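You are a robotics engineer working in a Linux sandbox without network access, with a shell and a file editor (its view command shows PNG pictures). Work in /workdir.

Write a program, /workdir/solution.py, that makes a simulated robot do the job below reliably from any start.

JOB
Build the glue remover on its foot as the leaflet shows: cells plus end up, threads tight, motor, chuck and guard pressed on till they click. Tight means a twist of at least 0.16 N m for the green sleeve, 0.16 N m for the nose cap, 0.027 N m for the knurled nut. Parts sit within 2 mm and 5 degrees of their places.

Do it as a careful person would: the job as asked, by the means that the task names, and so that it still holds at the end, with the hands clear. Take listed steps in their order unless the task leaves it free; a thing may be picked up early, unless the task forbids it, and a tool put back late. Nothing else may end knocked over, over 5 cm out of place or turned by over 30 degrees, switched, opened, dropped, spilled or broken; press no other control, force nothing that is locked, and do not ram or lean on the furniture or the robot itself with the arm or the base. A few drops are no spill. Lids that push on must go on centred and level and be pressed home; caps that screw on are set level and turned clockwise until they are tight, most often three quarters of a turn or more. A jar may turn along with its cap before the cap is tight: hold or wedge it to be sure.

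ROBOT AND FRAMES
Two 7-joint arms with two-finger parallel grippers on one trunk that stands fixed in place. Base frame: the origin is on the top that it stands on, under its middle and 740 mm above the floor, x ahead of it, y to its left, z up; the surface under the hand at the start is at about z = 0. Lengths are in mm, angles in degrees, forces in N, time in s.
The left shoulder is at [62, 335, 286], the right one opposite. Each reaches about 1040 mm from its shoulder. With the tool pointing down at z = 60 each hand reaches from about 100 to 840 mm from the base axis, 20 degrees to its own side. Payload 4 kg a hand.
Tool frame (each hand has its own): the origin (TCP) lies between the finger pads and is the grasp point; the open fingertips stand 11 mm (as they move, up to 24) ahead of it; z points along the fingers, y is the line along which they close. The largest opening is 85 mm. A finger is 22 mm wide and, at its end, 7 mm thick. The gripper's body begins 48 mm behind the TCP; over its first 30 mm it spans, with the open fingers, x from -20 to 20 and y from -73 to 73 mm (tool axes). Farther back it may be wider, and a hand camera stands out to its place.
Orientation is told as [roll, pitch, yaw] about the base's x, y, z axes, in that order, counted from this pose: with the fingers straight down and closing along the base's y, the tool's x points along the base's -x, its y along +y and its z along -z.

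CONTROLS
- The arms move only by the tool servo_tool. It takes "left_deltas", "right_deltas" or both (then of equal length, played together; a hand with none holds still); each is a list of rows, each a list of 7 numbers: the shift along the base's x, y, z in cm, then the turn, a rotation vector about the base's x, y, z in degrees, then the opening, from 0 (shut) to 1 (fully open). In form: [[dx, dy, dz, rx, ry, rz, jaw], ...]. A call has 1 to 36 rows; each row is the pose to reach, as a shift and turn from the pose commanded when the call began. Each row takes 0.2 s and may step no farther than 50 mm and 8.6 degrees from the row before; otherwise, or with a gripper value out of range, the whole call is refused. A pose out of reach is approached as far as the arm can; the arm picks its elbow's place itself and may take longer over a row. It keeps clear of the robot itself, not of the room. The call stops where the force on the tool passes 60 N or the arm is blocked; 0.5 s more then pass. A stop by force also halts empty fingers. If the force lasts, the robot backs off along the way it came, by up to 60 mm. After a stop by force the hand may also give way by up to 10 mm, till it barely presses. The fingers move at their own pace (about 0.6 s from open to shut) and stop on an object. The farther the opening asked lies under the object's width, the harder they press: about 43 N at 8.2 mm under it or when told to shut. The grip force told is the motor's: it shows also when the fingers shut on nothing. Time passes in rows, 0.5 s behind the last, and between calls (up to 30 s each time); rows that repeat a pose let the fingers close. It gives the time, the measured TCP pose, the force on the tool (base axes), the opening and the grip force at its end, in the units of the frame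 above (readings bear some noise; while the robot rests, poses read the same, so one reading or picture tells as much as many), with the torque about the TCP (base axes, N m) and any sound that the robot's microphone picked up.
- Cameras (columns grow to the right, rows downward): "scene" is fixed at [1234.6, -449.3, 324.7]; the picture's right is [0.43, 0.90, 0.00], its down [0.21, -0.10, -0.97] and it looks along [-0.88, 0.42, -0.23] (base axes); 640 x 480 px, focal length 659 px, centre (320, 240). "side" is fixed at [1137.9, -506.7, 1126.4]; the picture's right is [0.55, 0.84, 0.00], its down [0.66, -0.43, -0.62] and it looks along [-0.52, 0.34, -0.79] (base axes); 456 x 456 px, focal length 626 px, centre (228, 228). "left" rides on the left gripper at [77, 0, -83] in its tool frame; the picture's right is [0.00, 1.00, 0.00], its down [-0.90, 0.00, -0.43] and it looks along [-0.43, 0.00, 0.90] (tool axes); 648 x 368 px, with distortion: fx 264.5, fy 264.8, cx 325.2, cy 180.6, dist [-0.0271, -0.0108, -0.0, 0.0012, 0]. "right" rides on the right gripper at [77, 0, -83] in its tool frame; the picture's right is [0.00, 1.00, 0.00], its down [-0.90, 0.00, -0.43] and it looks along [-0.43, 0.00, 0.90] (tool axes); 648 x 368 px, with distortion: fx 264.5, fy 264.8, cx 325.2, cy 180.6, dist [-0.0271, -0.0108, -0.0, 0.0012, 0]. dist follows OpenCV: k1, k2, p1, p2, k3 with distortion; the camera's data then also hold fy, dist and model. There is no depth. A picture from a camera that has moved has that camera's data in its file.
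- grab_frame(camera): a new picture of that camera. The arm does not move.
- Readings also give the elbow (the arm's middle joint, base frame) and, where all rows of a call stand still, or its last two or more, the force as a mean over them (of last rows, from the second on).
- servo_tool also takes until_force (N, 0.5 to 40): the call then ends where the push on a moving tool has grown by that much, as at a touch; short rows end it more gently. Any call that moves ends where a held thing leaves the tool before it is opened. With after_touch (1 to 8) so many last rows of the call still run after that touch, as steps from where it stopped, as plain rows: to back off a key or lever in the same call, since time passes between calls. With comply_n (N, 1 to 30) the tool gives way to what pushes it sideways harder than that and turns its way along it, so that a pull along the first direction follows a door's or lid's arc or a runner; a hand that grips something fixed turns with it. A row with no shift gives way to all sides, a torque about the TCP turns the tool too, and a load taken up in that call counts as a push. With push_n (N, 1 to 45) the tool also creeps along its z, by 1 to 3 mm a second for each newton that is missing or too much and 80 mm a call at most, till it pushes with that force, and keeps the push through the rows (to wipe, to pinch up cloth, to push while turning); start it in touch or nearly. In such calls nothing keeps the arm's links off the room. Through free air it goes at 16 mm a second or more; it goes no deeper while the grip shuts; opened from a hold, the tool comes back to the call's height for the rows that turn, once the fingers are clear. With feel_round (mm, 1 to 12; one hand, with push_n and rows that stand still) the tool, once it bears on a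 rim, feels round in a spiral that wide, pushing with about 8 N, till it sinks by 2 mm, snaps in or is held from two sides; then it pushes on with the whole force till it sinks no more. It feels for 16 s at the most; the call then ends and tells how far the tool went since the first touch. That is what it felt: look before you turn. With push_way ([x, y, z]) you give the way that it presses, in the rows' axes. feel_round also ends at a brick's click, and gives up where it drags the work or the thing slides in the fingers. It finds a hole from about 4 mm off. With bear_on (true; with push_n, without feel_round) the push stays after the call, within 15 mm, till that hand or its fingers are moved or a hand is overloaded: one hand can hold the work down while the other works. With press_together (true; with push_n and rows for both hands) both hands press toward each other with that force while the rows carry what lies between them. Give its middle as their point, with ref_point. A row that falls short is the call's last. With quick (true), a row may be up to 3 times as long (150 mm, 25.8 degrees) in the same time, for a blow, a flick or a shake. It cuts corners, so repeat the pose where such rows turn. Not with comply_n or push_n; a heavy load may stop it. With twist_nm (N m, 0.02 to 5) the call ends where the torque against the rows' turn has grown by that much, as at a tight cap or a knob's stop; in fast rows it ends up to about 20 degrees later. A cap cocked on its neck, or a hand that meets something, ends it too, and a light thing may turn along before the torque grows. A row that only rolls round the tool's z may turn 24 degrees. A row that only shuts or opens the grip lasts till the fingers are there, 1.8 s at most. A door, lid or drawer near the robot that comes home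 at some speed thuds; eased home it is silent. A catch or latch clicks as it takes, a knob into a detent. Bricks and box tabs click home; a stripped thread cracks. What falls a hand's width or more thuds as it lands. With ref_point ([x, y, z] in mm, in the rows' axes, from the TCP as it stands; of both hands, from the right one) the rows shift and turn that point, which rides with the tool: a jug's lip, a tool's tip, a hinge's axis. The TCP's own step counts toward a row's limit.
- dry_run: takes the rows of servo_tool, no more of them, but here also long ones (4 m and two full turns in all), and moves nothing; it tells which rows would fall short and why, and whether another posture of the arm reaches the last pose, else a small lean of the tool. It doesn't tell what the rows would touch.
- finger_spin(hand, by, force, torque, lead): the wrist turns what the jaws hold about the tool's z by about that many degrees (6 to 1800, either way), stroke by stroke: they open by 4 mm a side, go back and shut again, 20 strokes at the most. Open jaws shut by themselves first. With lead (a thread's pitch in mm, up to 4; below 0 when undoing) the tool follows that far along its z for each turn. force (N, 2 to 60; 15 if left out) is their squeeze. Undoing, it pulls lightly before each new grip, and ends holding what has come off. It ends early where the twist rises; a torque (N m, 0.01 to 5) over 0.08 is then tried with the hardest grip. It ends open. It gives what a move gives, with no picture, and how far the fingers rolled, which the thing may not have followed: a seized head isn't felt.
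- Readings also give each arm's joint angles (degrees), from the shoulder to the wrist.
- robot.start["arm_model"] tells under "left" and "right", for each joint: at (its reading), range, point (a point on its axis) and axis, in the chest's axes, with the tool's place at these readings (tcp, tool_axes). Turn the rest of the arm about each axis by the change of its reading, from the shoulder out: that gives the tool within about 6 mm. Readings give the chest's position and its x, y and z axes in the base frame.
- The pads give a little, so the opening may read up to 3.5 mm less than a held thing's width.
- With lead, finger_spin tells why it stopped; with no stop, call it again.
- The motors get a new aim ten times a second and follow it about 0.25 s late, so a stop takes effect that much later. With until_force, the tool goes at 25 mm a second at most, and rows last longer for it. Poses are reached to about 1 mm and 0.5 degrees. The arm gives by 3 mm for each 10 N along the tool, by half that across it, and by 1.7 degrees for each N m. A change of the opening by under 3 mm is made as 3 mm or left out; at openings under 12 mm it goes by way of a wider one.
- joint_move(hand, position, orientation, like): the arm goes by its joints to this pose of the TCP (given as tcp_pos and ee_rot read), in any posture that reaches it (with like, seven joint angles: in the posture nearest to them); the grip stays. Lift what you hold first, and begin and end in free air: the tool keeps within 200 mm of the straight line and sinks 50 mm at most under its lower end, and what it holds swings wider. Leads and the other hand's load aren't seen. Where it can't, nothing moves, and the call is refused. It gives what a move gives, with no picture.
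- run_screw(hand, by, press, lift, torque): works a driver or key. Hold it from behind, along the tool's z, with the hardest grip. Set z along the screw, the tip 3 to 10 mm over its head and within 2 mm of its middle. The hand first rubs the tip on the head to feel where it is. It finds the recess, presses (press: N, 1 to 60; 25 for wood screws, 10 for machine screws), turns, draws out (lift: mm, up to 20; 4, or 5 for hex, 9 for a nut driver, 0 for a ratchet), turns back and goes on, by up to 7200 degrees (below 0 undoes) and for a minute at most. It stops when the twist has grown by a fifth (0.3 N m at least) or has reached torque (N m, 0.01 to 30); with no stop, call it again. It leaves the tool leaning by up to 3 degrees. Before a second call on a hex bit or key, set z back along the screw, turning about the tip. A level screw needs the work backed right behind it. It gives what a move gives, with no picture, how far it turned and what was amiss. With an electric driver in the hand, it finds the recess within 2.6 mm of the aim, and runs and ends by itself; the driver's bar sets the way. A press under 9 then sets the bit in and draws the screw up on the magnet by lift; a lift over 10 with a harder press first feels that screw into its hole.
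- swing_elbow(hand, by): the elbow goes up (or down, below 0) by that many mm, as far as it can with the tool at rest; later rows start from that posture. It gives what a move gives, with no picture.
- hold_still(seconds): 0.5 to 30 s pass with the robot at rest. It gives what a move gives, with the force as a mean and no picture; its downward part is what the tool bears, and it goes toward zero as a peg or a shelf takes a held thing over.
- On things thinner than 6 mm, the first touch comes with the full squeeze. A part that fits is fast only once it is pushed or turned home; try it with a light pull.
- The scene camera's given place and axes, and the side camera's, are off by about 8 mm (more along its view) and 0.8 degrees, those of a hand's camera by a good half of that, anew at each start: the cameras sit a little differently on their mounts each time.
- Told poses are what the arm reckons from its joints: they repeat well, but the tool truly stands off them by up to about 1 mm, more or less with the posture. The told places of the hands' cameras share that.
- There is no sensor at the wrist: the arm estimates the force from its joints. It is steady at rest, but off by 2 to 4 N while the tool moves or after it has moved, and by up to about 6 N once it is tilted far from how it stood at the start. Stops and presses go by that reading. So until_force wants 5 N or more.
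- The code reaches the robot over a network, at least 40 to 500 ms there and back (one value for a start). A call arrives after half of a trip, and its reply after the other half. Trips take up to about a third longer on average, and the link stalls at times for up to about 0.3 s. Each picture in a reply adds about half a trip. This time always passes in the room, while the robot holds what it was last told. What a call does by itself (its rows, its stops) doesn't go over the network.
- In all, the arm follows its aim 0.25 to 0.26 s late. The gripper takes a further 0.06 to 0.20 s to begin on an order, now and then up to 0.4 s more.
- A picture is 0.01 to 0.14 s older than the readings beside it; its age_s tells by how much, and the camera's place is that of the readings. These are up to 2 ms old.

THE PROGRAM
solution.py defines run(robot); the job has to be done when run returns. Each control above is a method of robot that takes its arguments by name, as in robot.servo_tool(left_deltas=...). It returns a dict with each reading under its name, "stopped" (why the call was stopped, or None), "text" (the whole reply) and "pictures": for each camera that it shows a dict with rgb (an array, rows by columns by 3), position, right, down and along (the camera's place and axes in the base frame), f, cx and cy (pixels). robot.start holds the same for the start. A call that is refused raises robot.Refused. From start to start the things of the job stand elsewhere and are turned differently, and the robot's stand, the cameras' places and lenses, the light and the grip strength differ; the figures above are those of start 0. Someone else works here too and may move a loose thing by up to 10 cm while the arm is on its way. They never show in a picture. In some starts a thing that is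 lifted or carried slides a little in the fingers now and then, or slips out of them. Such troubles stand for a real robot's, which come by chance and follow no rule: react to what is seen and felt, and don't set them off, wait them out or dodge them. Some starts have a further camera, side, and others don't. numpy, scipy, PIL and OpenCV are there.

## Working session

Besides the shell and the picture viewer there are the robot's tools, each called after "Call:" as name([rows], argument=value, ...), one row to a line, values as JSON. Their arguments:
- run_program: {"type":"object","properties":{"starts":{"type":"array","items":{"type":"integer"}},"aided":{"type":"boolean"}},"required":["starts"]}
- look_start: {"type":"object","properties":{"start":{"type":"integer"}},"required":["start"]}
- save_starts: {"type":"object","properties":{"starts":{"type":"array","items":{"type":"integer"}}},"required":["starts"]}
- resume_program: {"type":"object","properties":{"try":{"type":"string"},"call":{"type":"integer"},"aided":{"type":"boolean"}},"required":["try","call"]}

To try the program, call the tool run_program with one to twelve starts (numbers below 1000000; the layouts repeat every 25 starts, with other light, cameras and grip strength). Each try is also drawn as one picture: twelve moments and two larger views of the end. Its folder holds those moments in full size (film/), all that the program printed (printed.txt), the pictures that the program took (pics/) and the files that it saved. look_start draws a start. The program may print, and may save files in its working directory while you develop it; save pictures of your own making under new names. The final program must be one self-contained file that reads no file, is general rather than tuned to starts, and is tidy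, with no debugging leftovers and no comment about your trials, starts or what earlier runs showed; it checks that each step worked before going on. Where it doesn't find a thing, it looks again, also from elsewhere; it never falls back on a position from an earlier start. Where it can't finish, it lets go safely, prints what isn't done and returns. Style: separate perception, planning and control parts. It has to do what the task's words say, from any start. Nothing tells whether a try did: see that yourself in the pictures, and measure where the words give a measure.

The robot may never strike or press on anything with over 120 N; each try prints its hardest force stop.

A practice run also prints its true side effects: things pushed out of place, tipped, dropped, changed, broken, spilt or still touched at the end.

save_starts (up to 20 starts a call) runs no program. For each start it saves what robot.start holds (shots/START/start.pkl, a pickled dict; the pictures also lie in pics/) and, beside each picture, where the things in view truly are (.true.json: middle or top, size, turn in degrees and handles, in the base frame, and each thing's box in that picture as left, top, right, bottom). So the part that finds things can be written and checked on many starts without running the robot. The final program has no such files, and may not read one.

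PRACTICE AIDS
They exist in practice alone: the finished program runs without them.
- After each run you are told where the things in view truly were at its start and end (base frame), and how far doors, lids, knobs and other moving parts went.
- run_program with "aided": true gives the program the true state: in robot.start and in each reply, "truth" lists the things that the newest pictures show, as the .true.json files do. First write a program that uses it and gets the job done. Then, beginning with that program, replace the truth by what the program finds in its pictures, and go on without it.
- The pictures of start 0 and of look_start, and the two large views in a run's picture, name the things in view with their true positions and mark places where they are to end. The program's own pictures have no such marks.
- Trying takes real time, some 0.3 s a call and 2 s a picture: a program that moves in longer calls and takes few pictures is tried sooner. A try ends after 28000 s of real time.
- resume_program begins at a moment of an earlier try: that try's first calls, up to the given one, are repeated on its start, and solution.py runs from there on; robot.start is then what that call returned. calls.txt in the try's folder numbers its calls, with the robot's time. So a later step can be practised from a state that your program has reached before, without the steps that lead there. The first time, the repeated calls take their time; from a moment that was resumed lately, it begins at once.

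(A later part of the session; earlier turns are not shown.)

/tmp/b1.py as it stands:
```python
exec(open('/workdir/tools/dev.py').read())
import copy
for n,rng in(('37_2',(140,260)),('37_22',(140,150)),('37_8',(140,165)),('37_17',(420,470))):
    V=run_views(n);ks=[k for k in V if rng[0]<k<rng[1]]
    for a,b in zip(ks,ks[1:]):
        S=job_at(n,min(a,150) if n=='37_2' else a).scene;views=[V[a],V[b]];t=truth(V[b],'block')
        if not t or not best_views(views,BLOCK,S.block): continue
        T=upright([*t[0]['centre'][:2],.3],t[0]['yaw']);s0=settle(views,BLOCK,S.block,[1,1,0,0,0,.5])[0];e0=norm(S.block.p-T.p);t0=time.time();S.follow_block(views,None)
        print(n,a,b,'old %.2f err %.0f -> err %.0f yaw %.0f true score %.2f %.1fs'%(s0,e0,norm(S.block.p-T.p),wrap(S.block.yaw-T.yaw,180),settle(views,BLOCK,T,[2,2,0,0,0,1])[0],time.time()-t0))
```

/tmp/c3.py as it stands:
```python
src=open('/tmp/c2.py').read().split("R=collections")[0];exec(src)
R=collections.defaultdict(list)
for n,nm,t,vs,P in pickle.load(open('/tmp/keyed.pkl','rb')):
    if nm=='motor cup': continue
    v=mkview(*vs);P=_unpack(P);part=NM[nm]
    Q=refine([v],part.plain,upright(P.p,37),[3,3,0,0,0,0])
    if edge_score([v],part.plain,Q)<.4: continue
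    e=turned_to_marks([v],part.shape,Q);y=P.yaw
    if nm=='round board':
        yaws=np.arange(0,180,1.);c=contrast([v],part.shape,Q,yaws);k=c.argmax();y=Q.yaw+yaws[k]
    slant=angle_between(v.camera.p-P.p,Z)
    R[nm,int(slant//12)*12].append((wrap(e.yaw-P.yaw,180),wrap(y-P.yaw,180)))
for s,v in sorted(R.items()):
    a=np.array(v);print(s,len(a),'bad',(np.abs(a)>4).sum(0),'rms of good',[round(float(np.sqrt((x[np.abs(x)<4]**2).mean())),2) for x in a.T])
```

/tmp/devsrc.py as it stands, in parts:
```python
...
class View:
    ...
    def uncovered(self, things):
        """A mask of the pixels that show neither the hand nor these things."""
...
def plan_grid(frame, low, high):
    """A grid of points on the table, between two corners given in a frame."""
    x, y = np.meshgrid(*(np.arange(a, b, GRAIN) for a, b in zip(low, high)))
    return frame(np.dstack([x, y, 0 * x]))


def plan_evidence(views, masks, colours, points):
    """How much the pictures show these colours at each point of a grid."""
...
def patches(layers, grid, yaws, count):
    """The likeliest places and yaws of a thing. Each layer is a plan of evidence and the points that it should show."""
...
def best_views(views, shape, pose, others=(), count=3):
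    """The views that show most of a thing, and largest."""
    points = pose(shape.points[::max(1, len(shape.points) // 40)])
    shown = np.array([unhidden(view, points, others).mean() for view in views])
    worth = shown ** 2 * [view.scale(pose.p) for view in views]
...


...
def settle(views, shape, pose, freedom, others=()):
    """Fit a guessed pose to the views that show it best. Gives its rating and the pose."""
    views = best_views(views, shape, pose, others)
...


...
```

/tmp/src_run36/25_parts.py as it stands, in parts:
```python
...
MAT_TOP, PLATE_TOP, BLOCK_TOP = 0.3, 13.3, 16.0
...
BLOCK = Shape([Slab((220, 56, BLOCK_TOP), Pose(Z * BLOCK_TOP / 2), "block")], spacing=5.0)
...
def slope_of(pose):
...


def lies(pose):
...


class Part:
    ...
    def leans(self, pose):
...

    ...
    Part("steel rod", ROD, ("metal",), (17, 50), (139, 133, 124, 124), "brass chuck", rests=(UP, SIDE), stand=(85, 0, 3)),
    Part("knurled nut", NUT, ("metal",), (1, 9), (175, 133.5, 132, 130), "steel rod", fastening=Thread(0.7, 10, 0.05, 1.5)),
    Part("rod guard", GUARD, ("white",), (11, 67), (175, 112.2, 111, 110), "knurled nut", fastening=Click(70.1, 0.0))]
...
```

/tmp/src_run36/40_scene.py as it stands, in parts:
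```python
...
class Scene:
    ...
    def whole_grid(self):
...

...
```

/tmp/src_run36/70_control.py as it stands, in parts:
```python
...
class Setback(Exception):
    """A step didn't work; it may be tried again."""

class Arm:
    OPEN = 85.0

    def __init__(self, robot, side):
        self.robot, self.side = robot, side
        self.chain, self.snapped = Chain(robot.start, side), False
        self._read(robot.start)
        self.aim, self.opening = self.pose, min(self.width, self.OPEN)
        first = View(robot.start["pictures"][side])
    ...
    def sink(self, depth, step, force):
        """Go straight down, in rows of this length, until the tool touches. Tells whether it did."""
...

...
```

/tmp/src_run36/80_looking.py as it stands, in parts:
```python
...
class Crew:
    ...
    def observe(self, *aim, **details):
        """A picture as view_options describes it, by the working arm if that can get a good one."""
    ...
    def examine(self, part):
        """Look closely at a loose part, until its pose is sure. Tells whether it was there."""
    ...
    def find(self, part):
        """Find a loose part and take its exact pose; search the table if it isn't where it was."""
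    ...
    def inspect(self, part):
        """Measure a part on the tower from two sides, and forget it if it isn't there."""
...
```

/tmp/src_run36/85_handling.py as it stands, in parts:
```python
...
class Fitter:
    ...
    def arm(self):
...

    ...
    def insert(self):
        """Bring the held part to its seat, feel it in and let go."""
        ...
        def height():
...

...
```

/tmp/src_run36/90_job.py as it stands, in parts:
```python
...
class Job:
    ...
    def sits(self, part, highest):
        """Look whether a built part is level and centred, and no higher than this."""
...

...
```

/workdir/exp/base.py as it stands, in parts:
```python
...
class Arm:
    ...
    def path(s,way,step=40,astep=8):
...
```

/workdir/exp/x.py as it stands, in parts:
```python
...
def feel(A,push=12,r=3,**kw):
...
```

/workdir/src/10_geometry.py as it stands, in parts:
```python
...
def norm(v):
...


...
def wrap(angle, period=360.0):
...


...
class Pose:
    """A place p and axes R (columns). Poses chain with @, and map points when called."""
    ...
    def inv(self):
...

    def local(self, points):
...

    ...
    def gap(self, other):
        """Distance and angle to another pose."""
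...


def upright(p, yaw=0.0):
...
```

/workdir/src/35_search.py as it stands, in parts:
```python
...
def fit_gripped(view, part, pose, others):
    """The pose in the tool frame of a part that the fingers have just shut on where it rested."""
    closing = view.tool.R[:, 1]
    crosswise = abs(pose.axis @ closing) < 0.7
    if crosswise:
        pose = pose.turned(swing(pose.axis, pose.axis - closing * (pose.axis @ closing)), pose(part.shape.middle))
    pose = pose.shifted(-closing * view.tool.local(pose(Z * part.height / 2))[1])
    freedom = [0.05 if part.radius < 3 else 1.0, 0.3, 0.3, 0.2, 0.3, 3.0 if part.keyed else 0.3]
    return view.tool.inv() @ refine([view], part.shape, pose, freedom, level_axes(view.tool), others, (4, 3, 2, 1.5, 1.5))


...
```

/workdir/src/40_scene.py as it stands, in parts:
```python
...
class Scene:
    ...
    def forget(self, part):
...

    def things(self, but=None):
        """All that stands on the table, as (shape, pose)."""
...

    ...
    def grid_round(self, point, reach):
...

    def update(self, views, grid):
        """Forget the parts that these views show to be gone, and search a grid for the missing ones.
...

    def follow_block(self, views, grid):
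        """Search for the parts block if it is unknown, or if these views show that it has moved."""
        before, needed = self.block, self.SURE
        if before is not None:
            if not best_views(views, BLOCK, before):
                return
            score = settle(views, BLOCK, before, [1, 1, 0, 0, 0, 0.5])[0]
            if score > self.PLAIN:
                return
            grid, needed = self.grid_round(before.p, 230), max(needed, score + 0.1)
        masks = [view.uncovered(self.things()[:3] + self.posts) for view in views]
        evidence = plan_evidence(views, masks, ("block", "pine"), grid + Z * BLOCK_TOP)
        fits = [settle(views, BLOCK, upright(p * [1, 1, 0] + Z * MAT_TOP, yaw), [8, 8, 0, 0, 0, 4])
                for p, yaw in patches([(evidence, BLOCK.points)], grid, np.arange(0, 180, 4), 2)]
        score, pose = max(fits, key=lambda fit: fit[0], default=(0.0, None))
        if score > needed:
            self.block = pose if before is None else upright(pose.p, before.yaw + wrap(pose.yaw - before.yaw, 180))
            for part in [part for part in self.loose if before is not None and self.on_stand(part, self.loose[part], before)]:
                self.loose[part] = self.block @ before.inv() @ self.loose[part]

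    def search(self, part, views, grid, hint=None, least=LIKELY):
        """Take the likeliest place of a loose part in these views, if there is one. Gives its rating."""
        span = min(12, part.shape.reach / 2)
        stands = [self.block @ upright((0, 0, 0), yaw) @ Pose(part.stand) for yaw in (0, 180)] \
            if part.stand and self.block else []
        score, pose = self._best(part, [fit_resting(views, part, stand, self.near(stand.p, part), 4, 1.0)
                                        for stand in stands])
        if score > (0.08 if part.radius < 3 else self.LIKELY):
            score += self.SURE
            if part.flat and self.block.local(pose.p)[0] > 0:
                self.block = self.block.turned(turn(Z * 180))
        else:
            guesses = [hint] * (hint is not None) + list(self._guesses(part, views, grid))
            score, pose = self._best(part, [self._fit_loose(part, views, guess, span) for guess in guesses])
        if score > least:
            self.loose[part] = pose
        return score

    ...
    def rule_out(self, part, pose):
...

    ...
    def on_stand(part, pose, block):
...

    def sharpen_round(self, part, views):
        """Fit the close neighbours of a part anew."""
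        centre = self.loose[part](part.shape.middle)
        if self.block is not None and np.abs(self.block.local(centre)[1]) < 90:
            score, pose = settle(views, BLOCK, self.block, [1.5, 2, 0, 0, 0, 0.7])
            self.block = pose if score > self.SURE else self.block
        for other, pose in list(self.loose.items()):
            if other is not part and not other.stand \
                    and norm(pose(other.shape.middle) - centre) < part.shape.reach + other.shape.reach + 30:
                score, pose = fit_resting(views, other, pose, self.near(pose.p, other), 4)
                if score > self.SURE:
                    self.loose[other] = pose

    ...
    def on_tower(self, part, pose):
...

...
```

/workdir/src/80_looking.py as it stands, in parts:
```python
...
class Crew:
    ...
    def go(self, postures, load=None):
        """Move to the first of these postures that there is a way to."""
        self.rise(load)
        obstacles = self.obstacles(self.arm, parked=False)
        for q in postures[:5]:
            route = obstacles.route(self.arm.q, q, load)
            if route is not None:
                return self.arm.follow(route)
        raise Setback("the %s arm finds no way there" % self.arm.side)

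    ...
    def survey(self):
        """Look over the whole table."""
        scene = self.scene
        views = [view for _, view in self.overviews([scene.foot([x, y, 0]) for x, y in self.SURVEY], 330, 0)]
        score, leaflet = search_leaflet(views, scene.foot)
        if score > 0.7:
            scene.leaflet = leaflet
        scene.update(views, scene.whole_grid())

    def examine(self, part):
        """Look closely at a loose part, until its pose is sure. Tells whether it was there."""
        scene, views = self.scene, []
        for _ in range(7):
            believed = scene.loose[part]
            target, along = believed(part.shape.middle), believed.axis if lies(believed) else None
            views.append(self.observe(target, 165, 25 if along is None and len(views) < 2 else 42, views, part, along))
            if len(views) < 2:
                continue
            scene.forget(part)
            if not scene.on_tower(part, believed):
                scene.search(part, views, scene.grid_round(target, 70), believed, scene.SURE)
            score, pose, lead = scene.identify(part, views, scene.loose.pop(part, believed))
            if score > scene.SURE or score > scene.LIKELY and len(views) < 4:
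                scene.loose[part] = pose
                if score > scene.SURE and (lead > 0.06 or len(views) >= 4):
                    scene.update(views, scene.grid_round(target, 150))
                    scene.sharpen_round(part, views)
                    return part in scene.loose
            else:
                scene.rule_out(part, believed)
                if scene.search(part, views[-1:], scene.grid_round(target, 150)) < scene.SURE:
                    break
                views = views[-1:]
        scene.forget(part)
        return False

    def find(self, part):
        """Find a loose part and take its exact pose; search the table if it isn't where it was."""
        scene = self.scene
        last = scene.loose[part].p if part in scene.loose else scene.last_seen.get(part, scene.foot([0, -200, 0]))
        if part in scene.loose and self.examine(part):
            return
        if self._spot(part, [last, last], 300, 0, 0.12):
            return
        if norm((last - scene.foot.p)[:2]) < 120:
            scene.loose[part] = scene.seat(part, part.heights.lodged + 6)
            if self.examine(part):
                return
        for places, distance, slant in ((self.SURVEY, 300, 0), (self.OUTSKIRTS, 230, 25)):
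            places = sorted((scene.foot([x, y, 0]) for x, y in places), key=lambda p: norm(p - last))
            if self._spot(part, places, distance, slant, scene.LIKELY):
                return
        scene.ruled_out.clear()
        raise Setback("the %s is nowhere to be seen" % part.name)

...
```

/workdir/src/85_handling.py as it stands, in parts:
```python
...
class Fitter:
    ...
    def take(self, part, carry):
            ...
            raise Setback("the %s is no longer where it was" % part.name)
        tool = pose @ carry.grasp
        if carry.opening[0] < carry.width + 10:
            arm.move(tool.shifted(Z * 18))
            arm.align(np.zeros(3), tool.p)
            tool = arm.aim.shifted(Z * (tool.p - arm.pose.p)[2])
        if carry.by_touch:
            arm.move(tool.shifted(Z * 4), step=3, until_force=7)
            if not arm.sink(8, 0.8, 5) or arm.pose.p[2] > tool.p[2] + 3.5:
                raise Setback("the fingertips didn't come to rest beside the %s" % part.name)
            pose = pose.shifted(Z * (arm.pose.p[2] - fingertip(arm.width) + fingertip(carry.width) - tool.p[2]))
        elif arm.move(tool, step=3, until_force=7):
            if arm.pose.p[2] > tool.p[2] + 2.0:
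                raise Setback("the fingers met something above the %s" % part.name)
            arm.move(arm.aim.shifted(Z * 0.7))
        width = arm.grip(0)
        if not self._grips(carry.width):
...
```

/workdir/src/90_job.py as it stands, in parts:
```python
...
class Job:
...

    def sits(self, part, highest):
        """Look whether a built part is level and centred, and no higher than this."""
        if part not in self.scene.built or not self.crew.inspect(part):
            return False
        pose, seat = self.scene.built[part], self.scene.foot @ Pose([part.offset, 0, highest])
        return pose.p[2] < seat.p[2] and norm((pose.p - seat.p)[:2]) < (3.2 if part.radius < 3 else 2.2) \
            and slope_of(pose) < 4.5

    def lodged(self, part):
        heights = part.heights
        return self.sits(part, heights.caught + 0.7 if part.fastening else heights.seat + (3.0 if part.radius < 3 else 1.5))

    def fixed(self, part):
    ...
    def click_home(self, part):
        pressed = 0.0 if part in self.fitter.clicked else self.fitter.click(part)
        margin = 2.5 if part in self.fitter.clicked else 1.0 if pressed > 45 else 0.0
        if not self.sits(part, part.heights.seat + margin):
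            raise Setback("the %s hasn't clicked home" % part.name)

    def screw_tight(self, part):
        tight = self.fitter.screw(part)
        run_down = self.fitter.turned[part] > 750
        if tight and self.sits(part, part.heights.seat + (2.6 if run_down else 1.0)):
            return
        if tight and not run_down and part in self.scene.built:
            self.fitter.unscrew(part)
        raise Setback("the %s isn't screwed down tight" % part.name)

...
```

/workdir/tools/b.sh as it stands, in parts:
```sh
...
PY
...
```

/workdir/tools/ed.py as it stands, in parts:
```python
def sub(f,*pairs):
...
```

```bash
cd /workdir && python3 - <<'E'
import sys;sys.path.insert(0,'tools')
from ed import sub
s=open('src/40_scene.py').read();a=s.index('    def follow_block');b=s.index('    def search(self')
s=s[:a]+'''    def follow_block(self, views, grid):
        """Fit the parts block anew, and search for it if it is unknown or has moved."""
        before, fits = self.block, [(self.SURE, None)]
        if before is not None:
            if not best_views(views, BLOCK, before):
                return
            fits.append(settle(views, BLOCK, before, [1.5, 2, 0, 0, 0, 0.7]))
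            grid = self.grid_round(before.p, 230)
        if fits[-1][0] < 0.68:
            masks = [view.uncovered(self.things()[:3] + self.posts) for view in views]
            evidence = plan_evidence(views, masks, ("block", "pine"), grid + Z * BLOCK_TOP)
            for (p, yaw), slide in itertools.product(patches([(evidence, BLOCK.points)], grid, np.arange(0, 180, 4), 2),
                                                     range(-36, 37, 9)):
                guess = upright(p * [1, 1, 0] + Z * MAT_TOP, yaw) @ Pose(X * slide)
                score, pose = settle(views, BLOCK, guess, [8, 8, 0, 0, 0, 4])
                fits.append((score - 0.05, pose))
        pose = max(fits, key=lambda fit: fit[0])[1]
        if pose is not None:
            self.block = pose if before is None else upright(pose.p, before.yaw + wrap(pose.yaw - before.yaw, 180))
            for part, place in self.loose.items():
                if self.on_stand(part, place, before) and before.gap(self.block)[0] > 4:
                    self.loose[part] = self.block @ before.inv() @ place

'''+s[b:]
open('src/40_scene.py','w').write(s)
sub('src/40_scene.py','''        if self.block is not None and np.abs(self.block.local(centre)[1]) < 90:
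            score, pose = settle(views, BLOCK, self.block, [1.5, 2, 0, 0, 0, 0.7])
            self.block = pose if score > self.SURE else self.block
''','')
sub('src/80_looking.py','''        scene.update(views, scene.whole_grid())
''','''        ratings = scene.update(views, plan_grid(scene.foot, (-500, -340), (500, 330)))
        for part, score in ratings.items():
            if score < 0.3 or part.stand and not scene.on_stand(part, scene.loose[part], scene.block):
                scene.loose.pop(part, None)
                self.find(part)
''',
'''            believed = scene.loose[part]
            target, along = believed(part.shape.middle), believed.axis if lies(believed) else None
            views.append(self.observe(target, 165, 25 if along is None and len(views) < 2 else 42, views, part, along))
            if len(views) < 2:
                continue
            scene.forget(part)
''','''            believed = scene.loose[part]
            target, along = believed(part.shape.middle), believed.axis if lies(believed) else None
            slant = 42 if along is not None or len(views) > 1 else 0 if part.keyed and not views else 25
            try:
                views.append(self.observe(target, 165, slant, views, part, along))
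            except NoWay:
                scene.rule_out(part, believed)
                return False
            if len(views) < 2:
                continue
            scene.follow_block(views, scene.grid_round(target, 230))
            believed = scene.loose[part]
            scene.forget(part)
''',
'''                if score > scene.SURE and (lead > 0.06 or len(views) >= 4):''','''                askew = part.leans(pose) or scene.on_tower(part, pose)
                if score > scene.SURE and (lead > 0.06 and len(views) >= 2 + askew or len(views) >= 4):''',
'''        if part in scene.loose and self.examine(part):
            return
        if self._spot''','''        if part not in scene.loose and part not in scene.last_seen and part.stand and scene.block is not None:
            scene.loose[part] = scene.block @ Pose(part.stand)
        if part in scene.loose and self.examine(part):
            return
        if self._spot''',
'''        raise Setback("the %s arm finds no way there" % self.arm.side)''','''        raise NoWay("the %s arm finds no way there" % self.arm.side)''')
sub('src/70_control.py','''class Arm:''','''class NoWay(Setback):
    """An arm can't get to where it is wanted."""


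class Arm:''')
sub('src/85_handling.py','''arm.sink(8, 0.8, 5)''','''arm.sink(13, 0.8, 5)''')
sub('src/90_job.py','''    def sits(self, part, highest):
        """Look whether a built part is level and centred, and no higher than this."""
        if part not in self.scene.built or not self.crew.inspect(part):
            return False
        pose, seat = self.scene.built[part], self.scene.foot @ Pose([part.offset, 0, highest])
        return pose.p[2] < seat.p[2] and norm((pose.p - seat.p)[:2]) < (3.2 if part.radius < 3 else 2.2) \\
            and slope_of(pose) < 4.5

    def lodged(self, part):
        heights = part.heights
        return self.sits(part, heights.caught + 0.7 if part.fastening else heights.seat + (3.0 if part.radius < 3 else 1.5))
''','''    def sits(self, part, height, margin):
        """Look whether a built part is level and centred, and at most a margin over this height."""
        if part not in self.scene.built or not self.crew.inspect(part):
            return False
        pose, seat = self.scene.built[part], self.scene.foot @ Pose([part.offset, 0, height])
        if pose.p[2] > seat.p[2] + margin or norm((pose.p - seat.p)[:2]) > (3.2 if part.radius < 3 else 2.4) \\
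                or slope_of(pose) > (2.4 if part.radius > 12 else 4.8):
            return False
        self.scene.built[part] = Pose([*pose.p[:2], seat.p[2]], pose.R)
        return True

    def lodged(self, part):
        heights = part.heights
        if part.fastening:
            return self.sits(part, heights.lodged, max(heights.caught + 0.7 - heights.lodged, 2.0))
        return self.sits(part, heights.seat, 1.6 if part.flat else 3.0)
''',
'''self.sits(part, part.heights.seat + margin)''','''self.sits(part, part.heights.seat, margin)''',
'''self.sits(part, part.heights.seat + (2.6 if run_down else 1.0))''','''self.sits(part, part.heights.seat, 2.6 if run_down else 1.3)''')
sub('src/25_parts.py','(175, 133.5, 132, 130)','(175, 134.5, 132, 130)')
E
sed -i 's/S.follow_block(views,None)/S.follow_block(views,None)/; s/print(n,a,b,/if norm(S.block.p-T.p)>4: print(n,a,b,/' /tmp/b1.py; python3 /tmp/b1.py; sed -i "s/if nm=='motor cup': continue/pass/" /tmp/c3.py; python3 /tmp/c3.py 2>&1 | cut -c1-70
```

```text
37_2 159 167 old 0.40 err 26 -> err 25 yaw -11 true score 0.18 0.9s
37_2 228 230 old 0.04 err 26 -> err 5 yaw 0 true score 0.59 0.8s
37_2 232 235 old 0.09 err 26 -> err 10 yaw 0 true score 0.82 0.7s
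37_2 235 238 old 0.02 err 26 -> err 26 yaw -11 true score 0.64 0.8s
37_2 244 248 old 0.04 err 26 -> err 5 yaw 3 true score 0.82 1.0s
37_2 253 255 old 0.01 err 26 -> err 22 yaw 1 true score 0.84 0.7s
37_2 257 259 old 0.16 err 26 -> err 26 yaw -11 true score 0.71 0.8s
('contact bridge', 0) 9 bad [0 0] rms of good [0.64, 0.0]
('contact bridge', 12) 23 bad [0 0] rms of good [0.49, 0.0]
('contact bridge', 24) 87 bad [0 0] rms of good [0.47, 0.0]
('contact bridge', 36) 50 bad [0 0] rms of good [0.38, 0.0]
('contact bridge', 48) 25 bad [0 0] rms of good [0.33, 0.0]
('contact bridge', 60) 1 bad [0 0] rms of good [0.11, 0.0]
('motor cup', 0) 19 bad [0 0] rms of good [0.45, 0.0]
('motor cup', 12) 24 bad [0 0] rms of good [0.76, 0.0]
('motor cup', 24) 71 bad [1 0] rms of good [1.09, 0.0]
('motor cup', 36) 53 bad [0 0] rms of good [1.25, 0.0]
('motor cup', 48) 23 bad [3 0] rms of good [1.25, 0.0]
('motor cup', 60) 1 bad [0 0] rms of good [0.13, 0.0]
('round board', 12) 13 bad [0 1] rms of good [0.45, 0.5]
('round board', 24) 107 bad [0 4] rms of good [0.45, 0.68]
('round board', 36) 102 bad [0 1] rms of good [0.48, 0.81]
('round board', 48) 42 bad [1 5] rms of good [0.46, 0.75]
('round board', 60) 6 bad [0 2] rms of good [0.59, 0.71]
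```

```bash
cd /workdir && python3 - <<'E'
import sys;sys.path.insert(0,'tools')
from ed import sub
sub('src/35_search.py','3.0 if part.keyed else 0.3]','1.0 if part.keyed else 0.3]')
E
tools/b.sh 37_2 3 4 1; python3 tools/names.py
```

```text
/workdir/runs/037_start2 call 163
2708 lines
undefined experiment lambda 2703
```

```bash
cd /workdir; ls; wc -l src/*.py solution.py
```

```text
exp
keep
pics
runs
shots
solution.py
src
start0
tools
v
    11 src/00_head.py
   106 src/10_geometry.py
   182 src/20_shapes.py
   152 src/25_parts.py
   316 src/30_vision.py
   238 src/35_search.py
   249 src/40_scene.py
   207 src/50_kinematics.py
    39 src/60_planning.py
   226 src/62_grasps.py
   129 src/70_control.py
   262 src/80_looking.py
   248 src/85_handling.py
   192 src/90_job.py
  2707 solution.py
  5264 total
```

Call:
resume_program(try="037_start2", call=163, aided=true)

```text
start 2: the program ran to its end; ended at 558 s after 94 calls; force stops 0; side effects: none; picture: runs/038_start2/film.png
truly, at the start (base frame, mm): purple cell middle [402.0, -129.0, 18.0], turned 99.0 degrees; purple cell middle [165.0, -38.0, 18.0], turned -143.0 degrees; contact bridge middle [468.0, 75.0, 8.0], turned 134.0 degrees; round board middle [644.0, -23.0, 27.0], turned -5.0 degrees; motor cup middle [175.0, 101.0, 8.0], turned 144.0 degrees; steel rod middle [803.0, -36.0, 28.0], turned -5.0 degrees; silver motor middle [591.0, 95.0, 14.0], turned -25.0 degrees; green sleeve middle [337.0, -33.0, 23.0], turned -11.0 degrees; nose cap middle [587.0, -256.0, 10.0], turned -84.0 degrees; brass chuck middle [540.0, -165.0, 6.0], turned -144.0 degrees; knurled nut middle [798.0, -147.0, 6.0], turned 139.0 degrees; rod guard middle [551.0, 17.0, 10.0], turned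 82.0 degrees; leaflet middle [604.0, 247.0, 133.0], turned 1.0 degrees; parts block middle [719.0, -29.0, 13.0], turned -5.0 degrees
truly, at the end (base frame, mm): purple cell middle [509.0, -35.0, 36.0], turned 129.0 degrees; purple cell middle [490.0, -35.0, 36.0], turned 169.0 degrees; contact bridge middle [500.0, -35.0, 57.0], turned -180.0 degrees; round board middle [500.0, -35.0, 59.0], turned 0.0 degrees; motor cup middle [175.0, 101.0, 8.0], turned 144.0 degrees; steel rod middle [798.0, -43.0, 28.0], turned 6.0 degrees; silver motor middle [591.0, 95.0, 14.0], turned -25.0 degrees; green sleeve middle [337.0, -33.0, 23.0], turned -11.0 degrees; nose cap middle [587.0, -256.0, 10.0], turned -84.0 degrees; brass chuck middle [540.0, -165.0, 6.0], turned -144.0 degrees; knurled nut middle [798.0, -147.0, 6.0], turned 139.0 degrees; rod guard middle [431.0, -266.0, 10.0], turned 60.0 degrees
[257] Not built: motor cup, motor, green sleeve, nose cap, brass chuck, steel rod, knurled nut, rod guard
clock 558 calls 257 cpu 30
```

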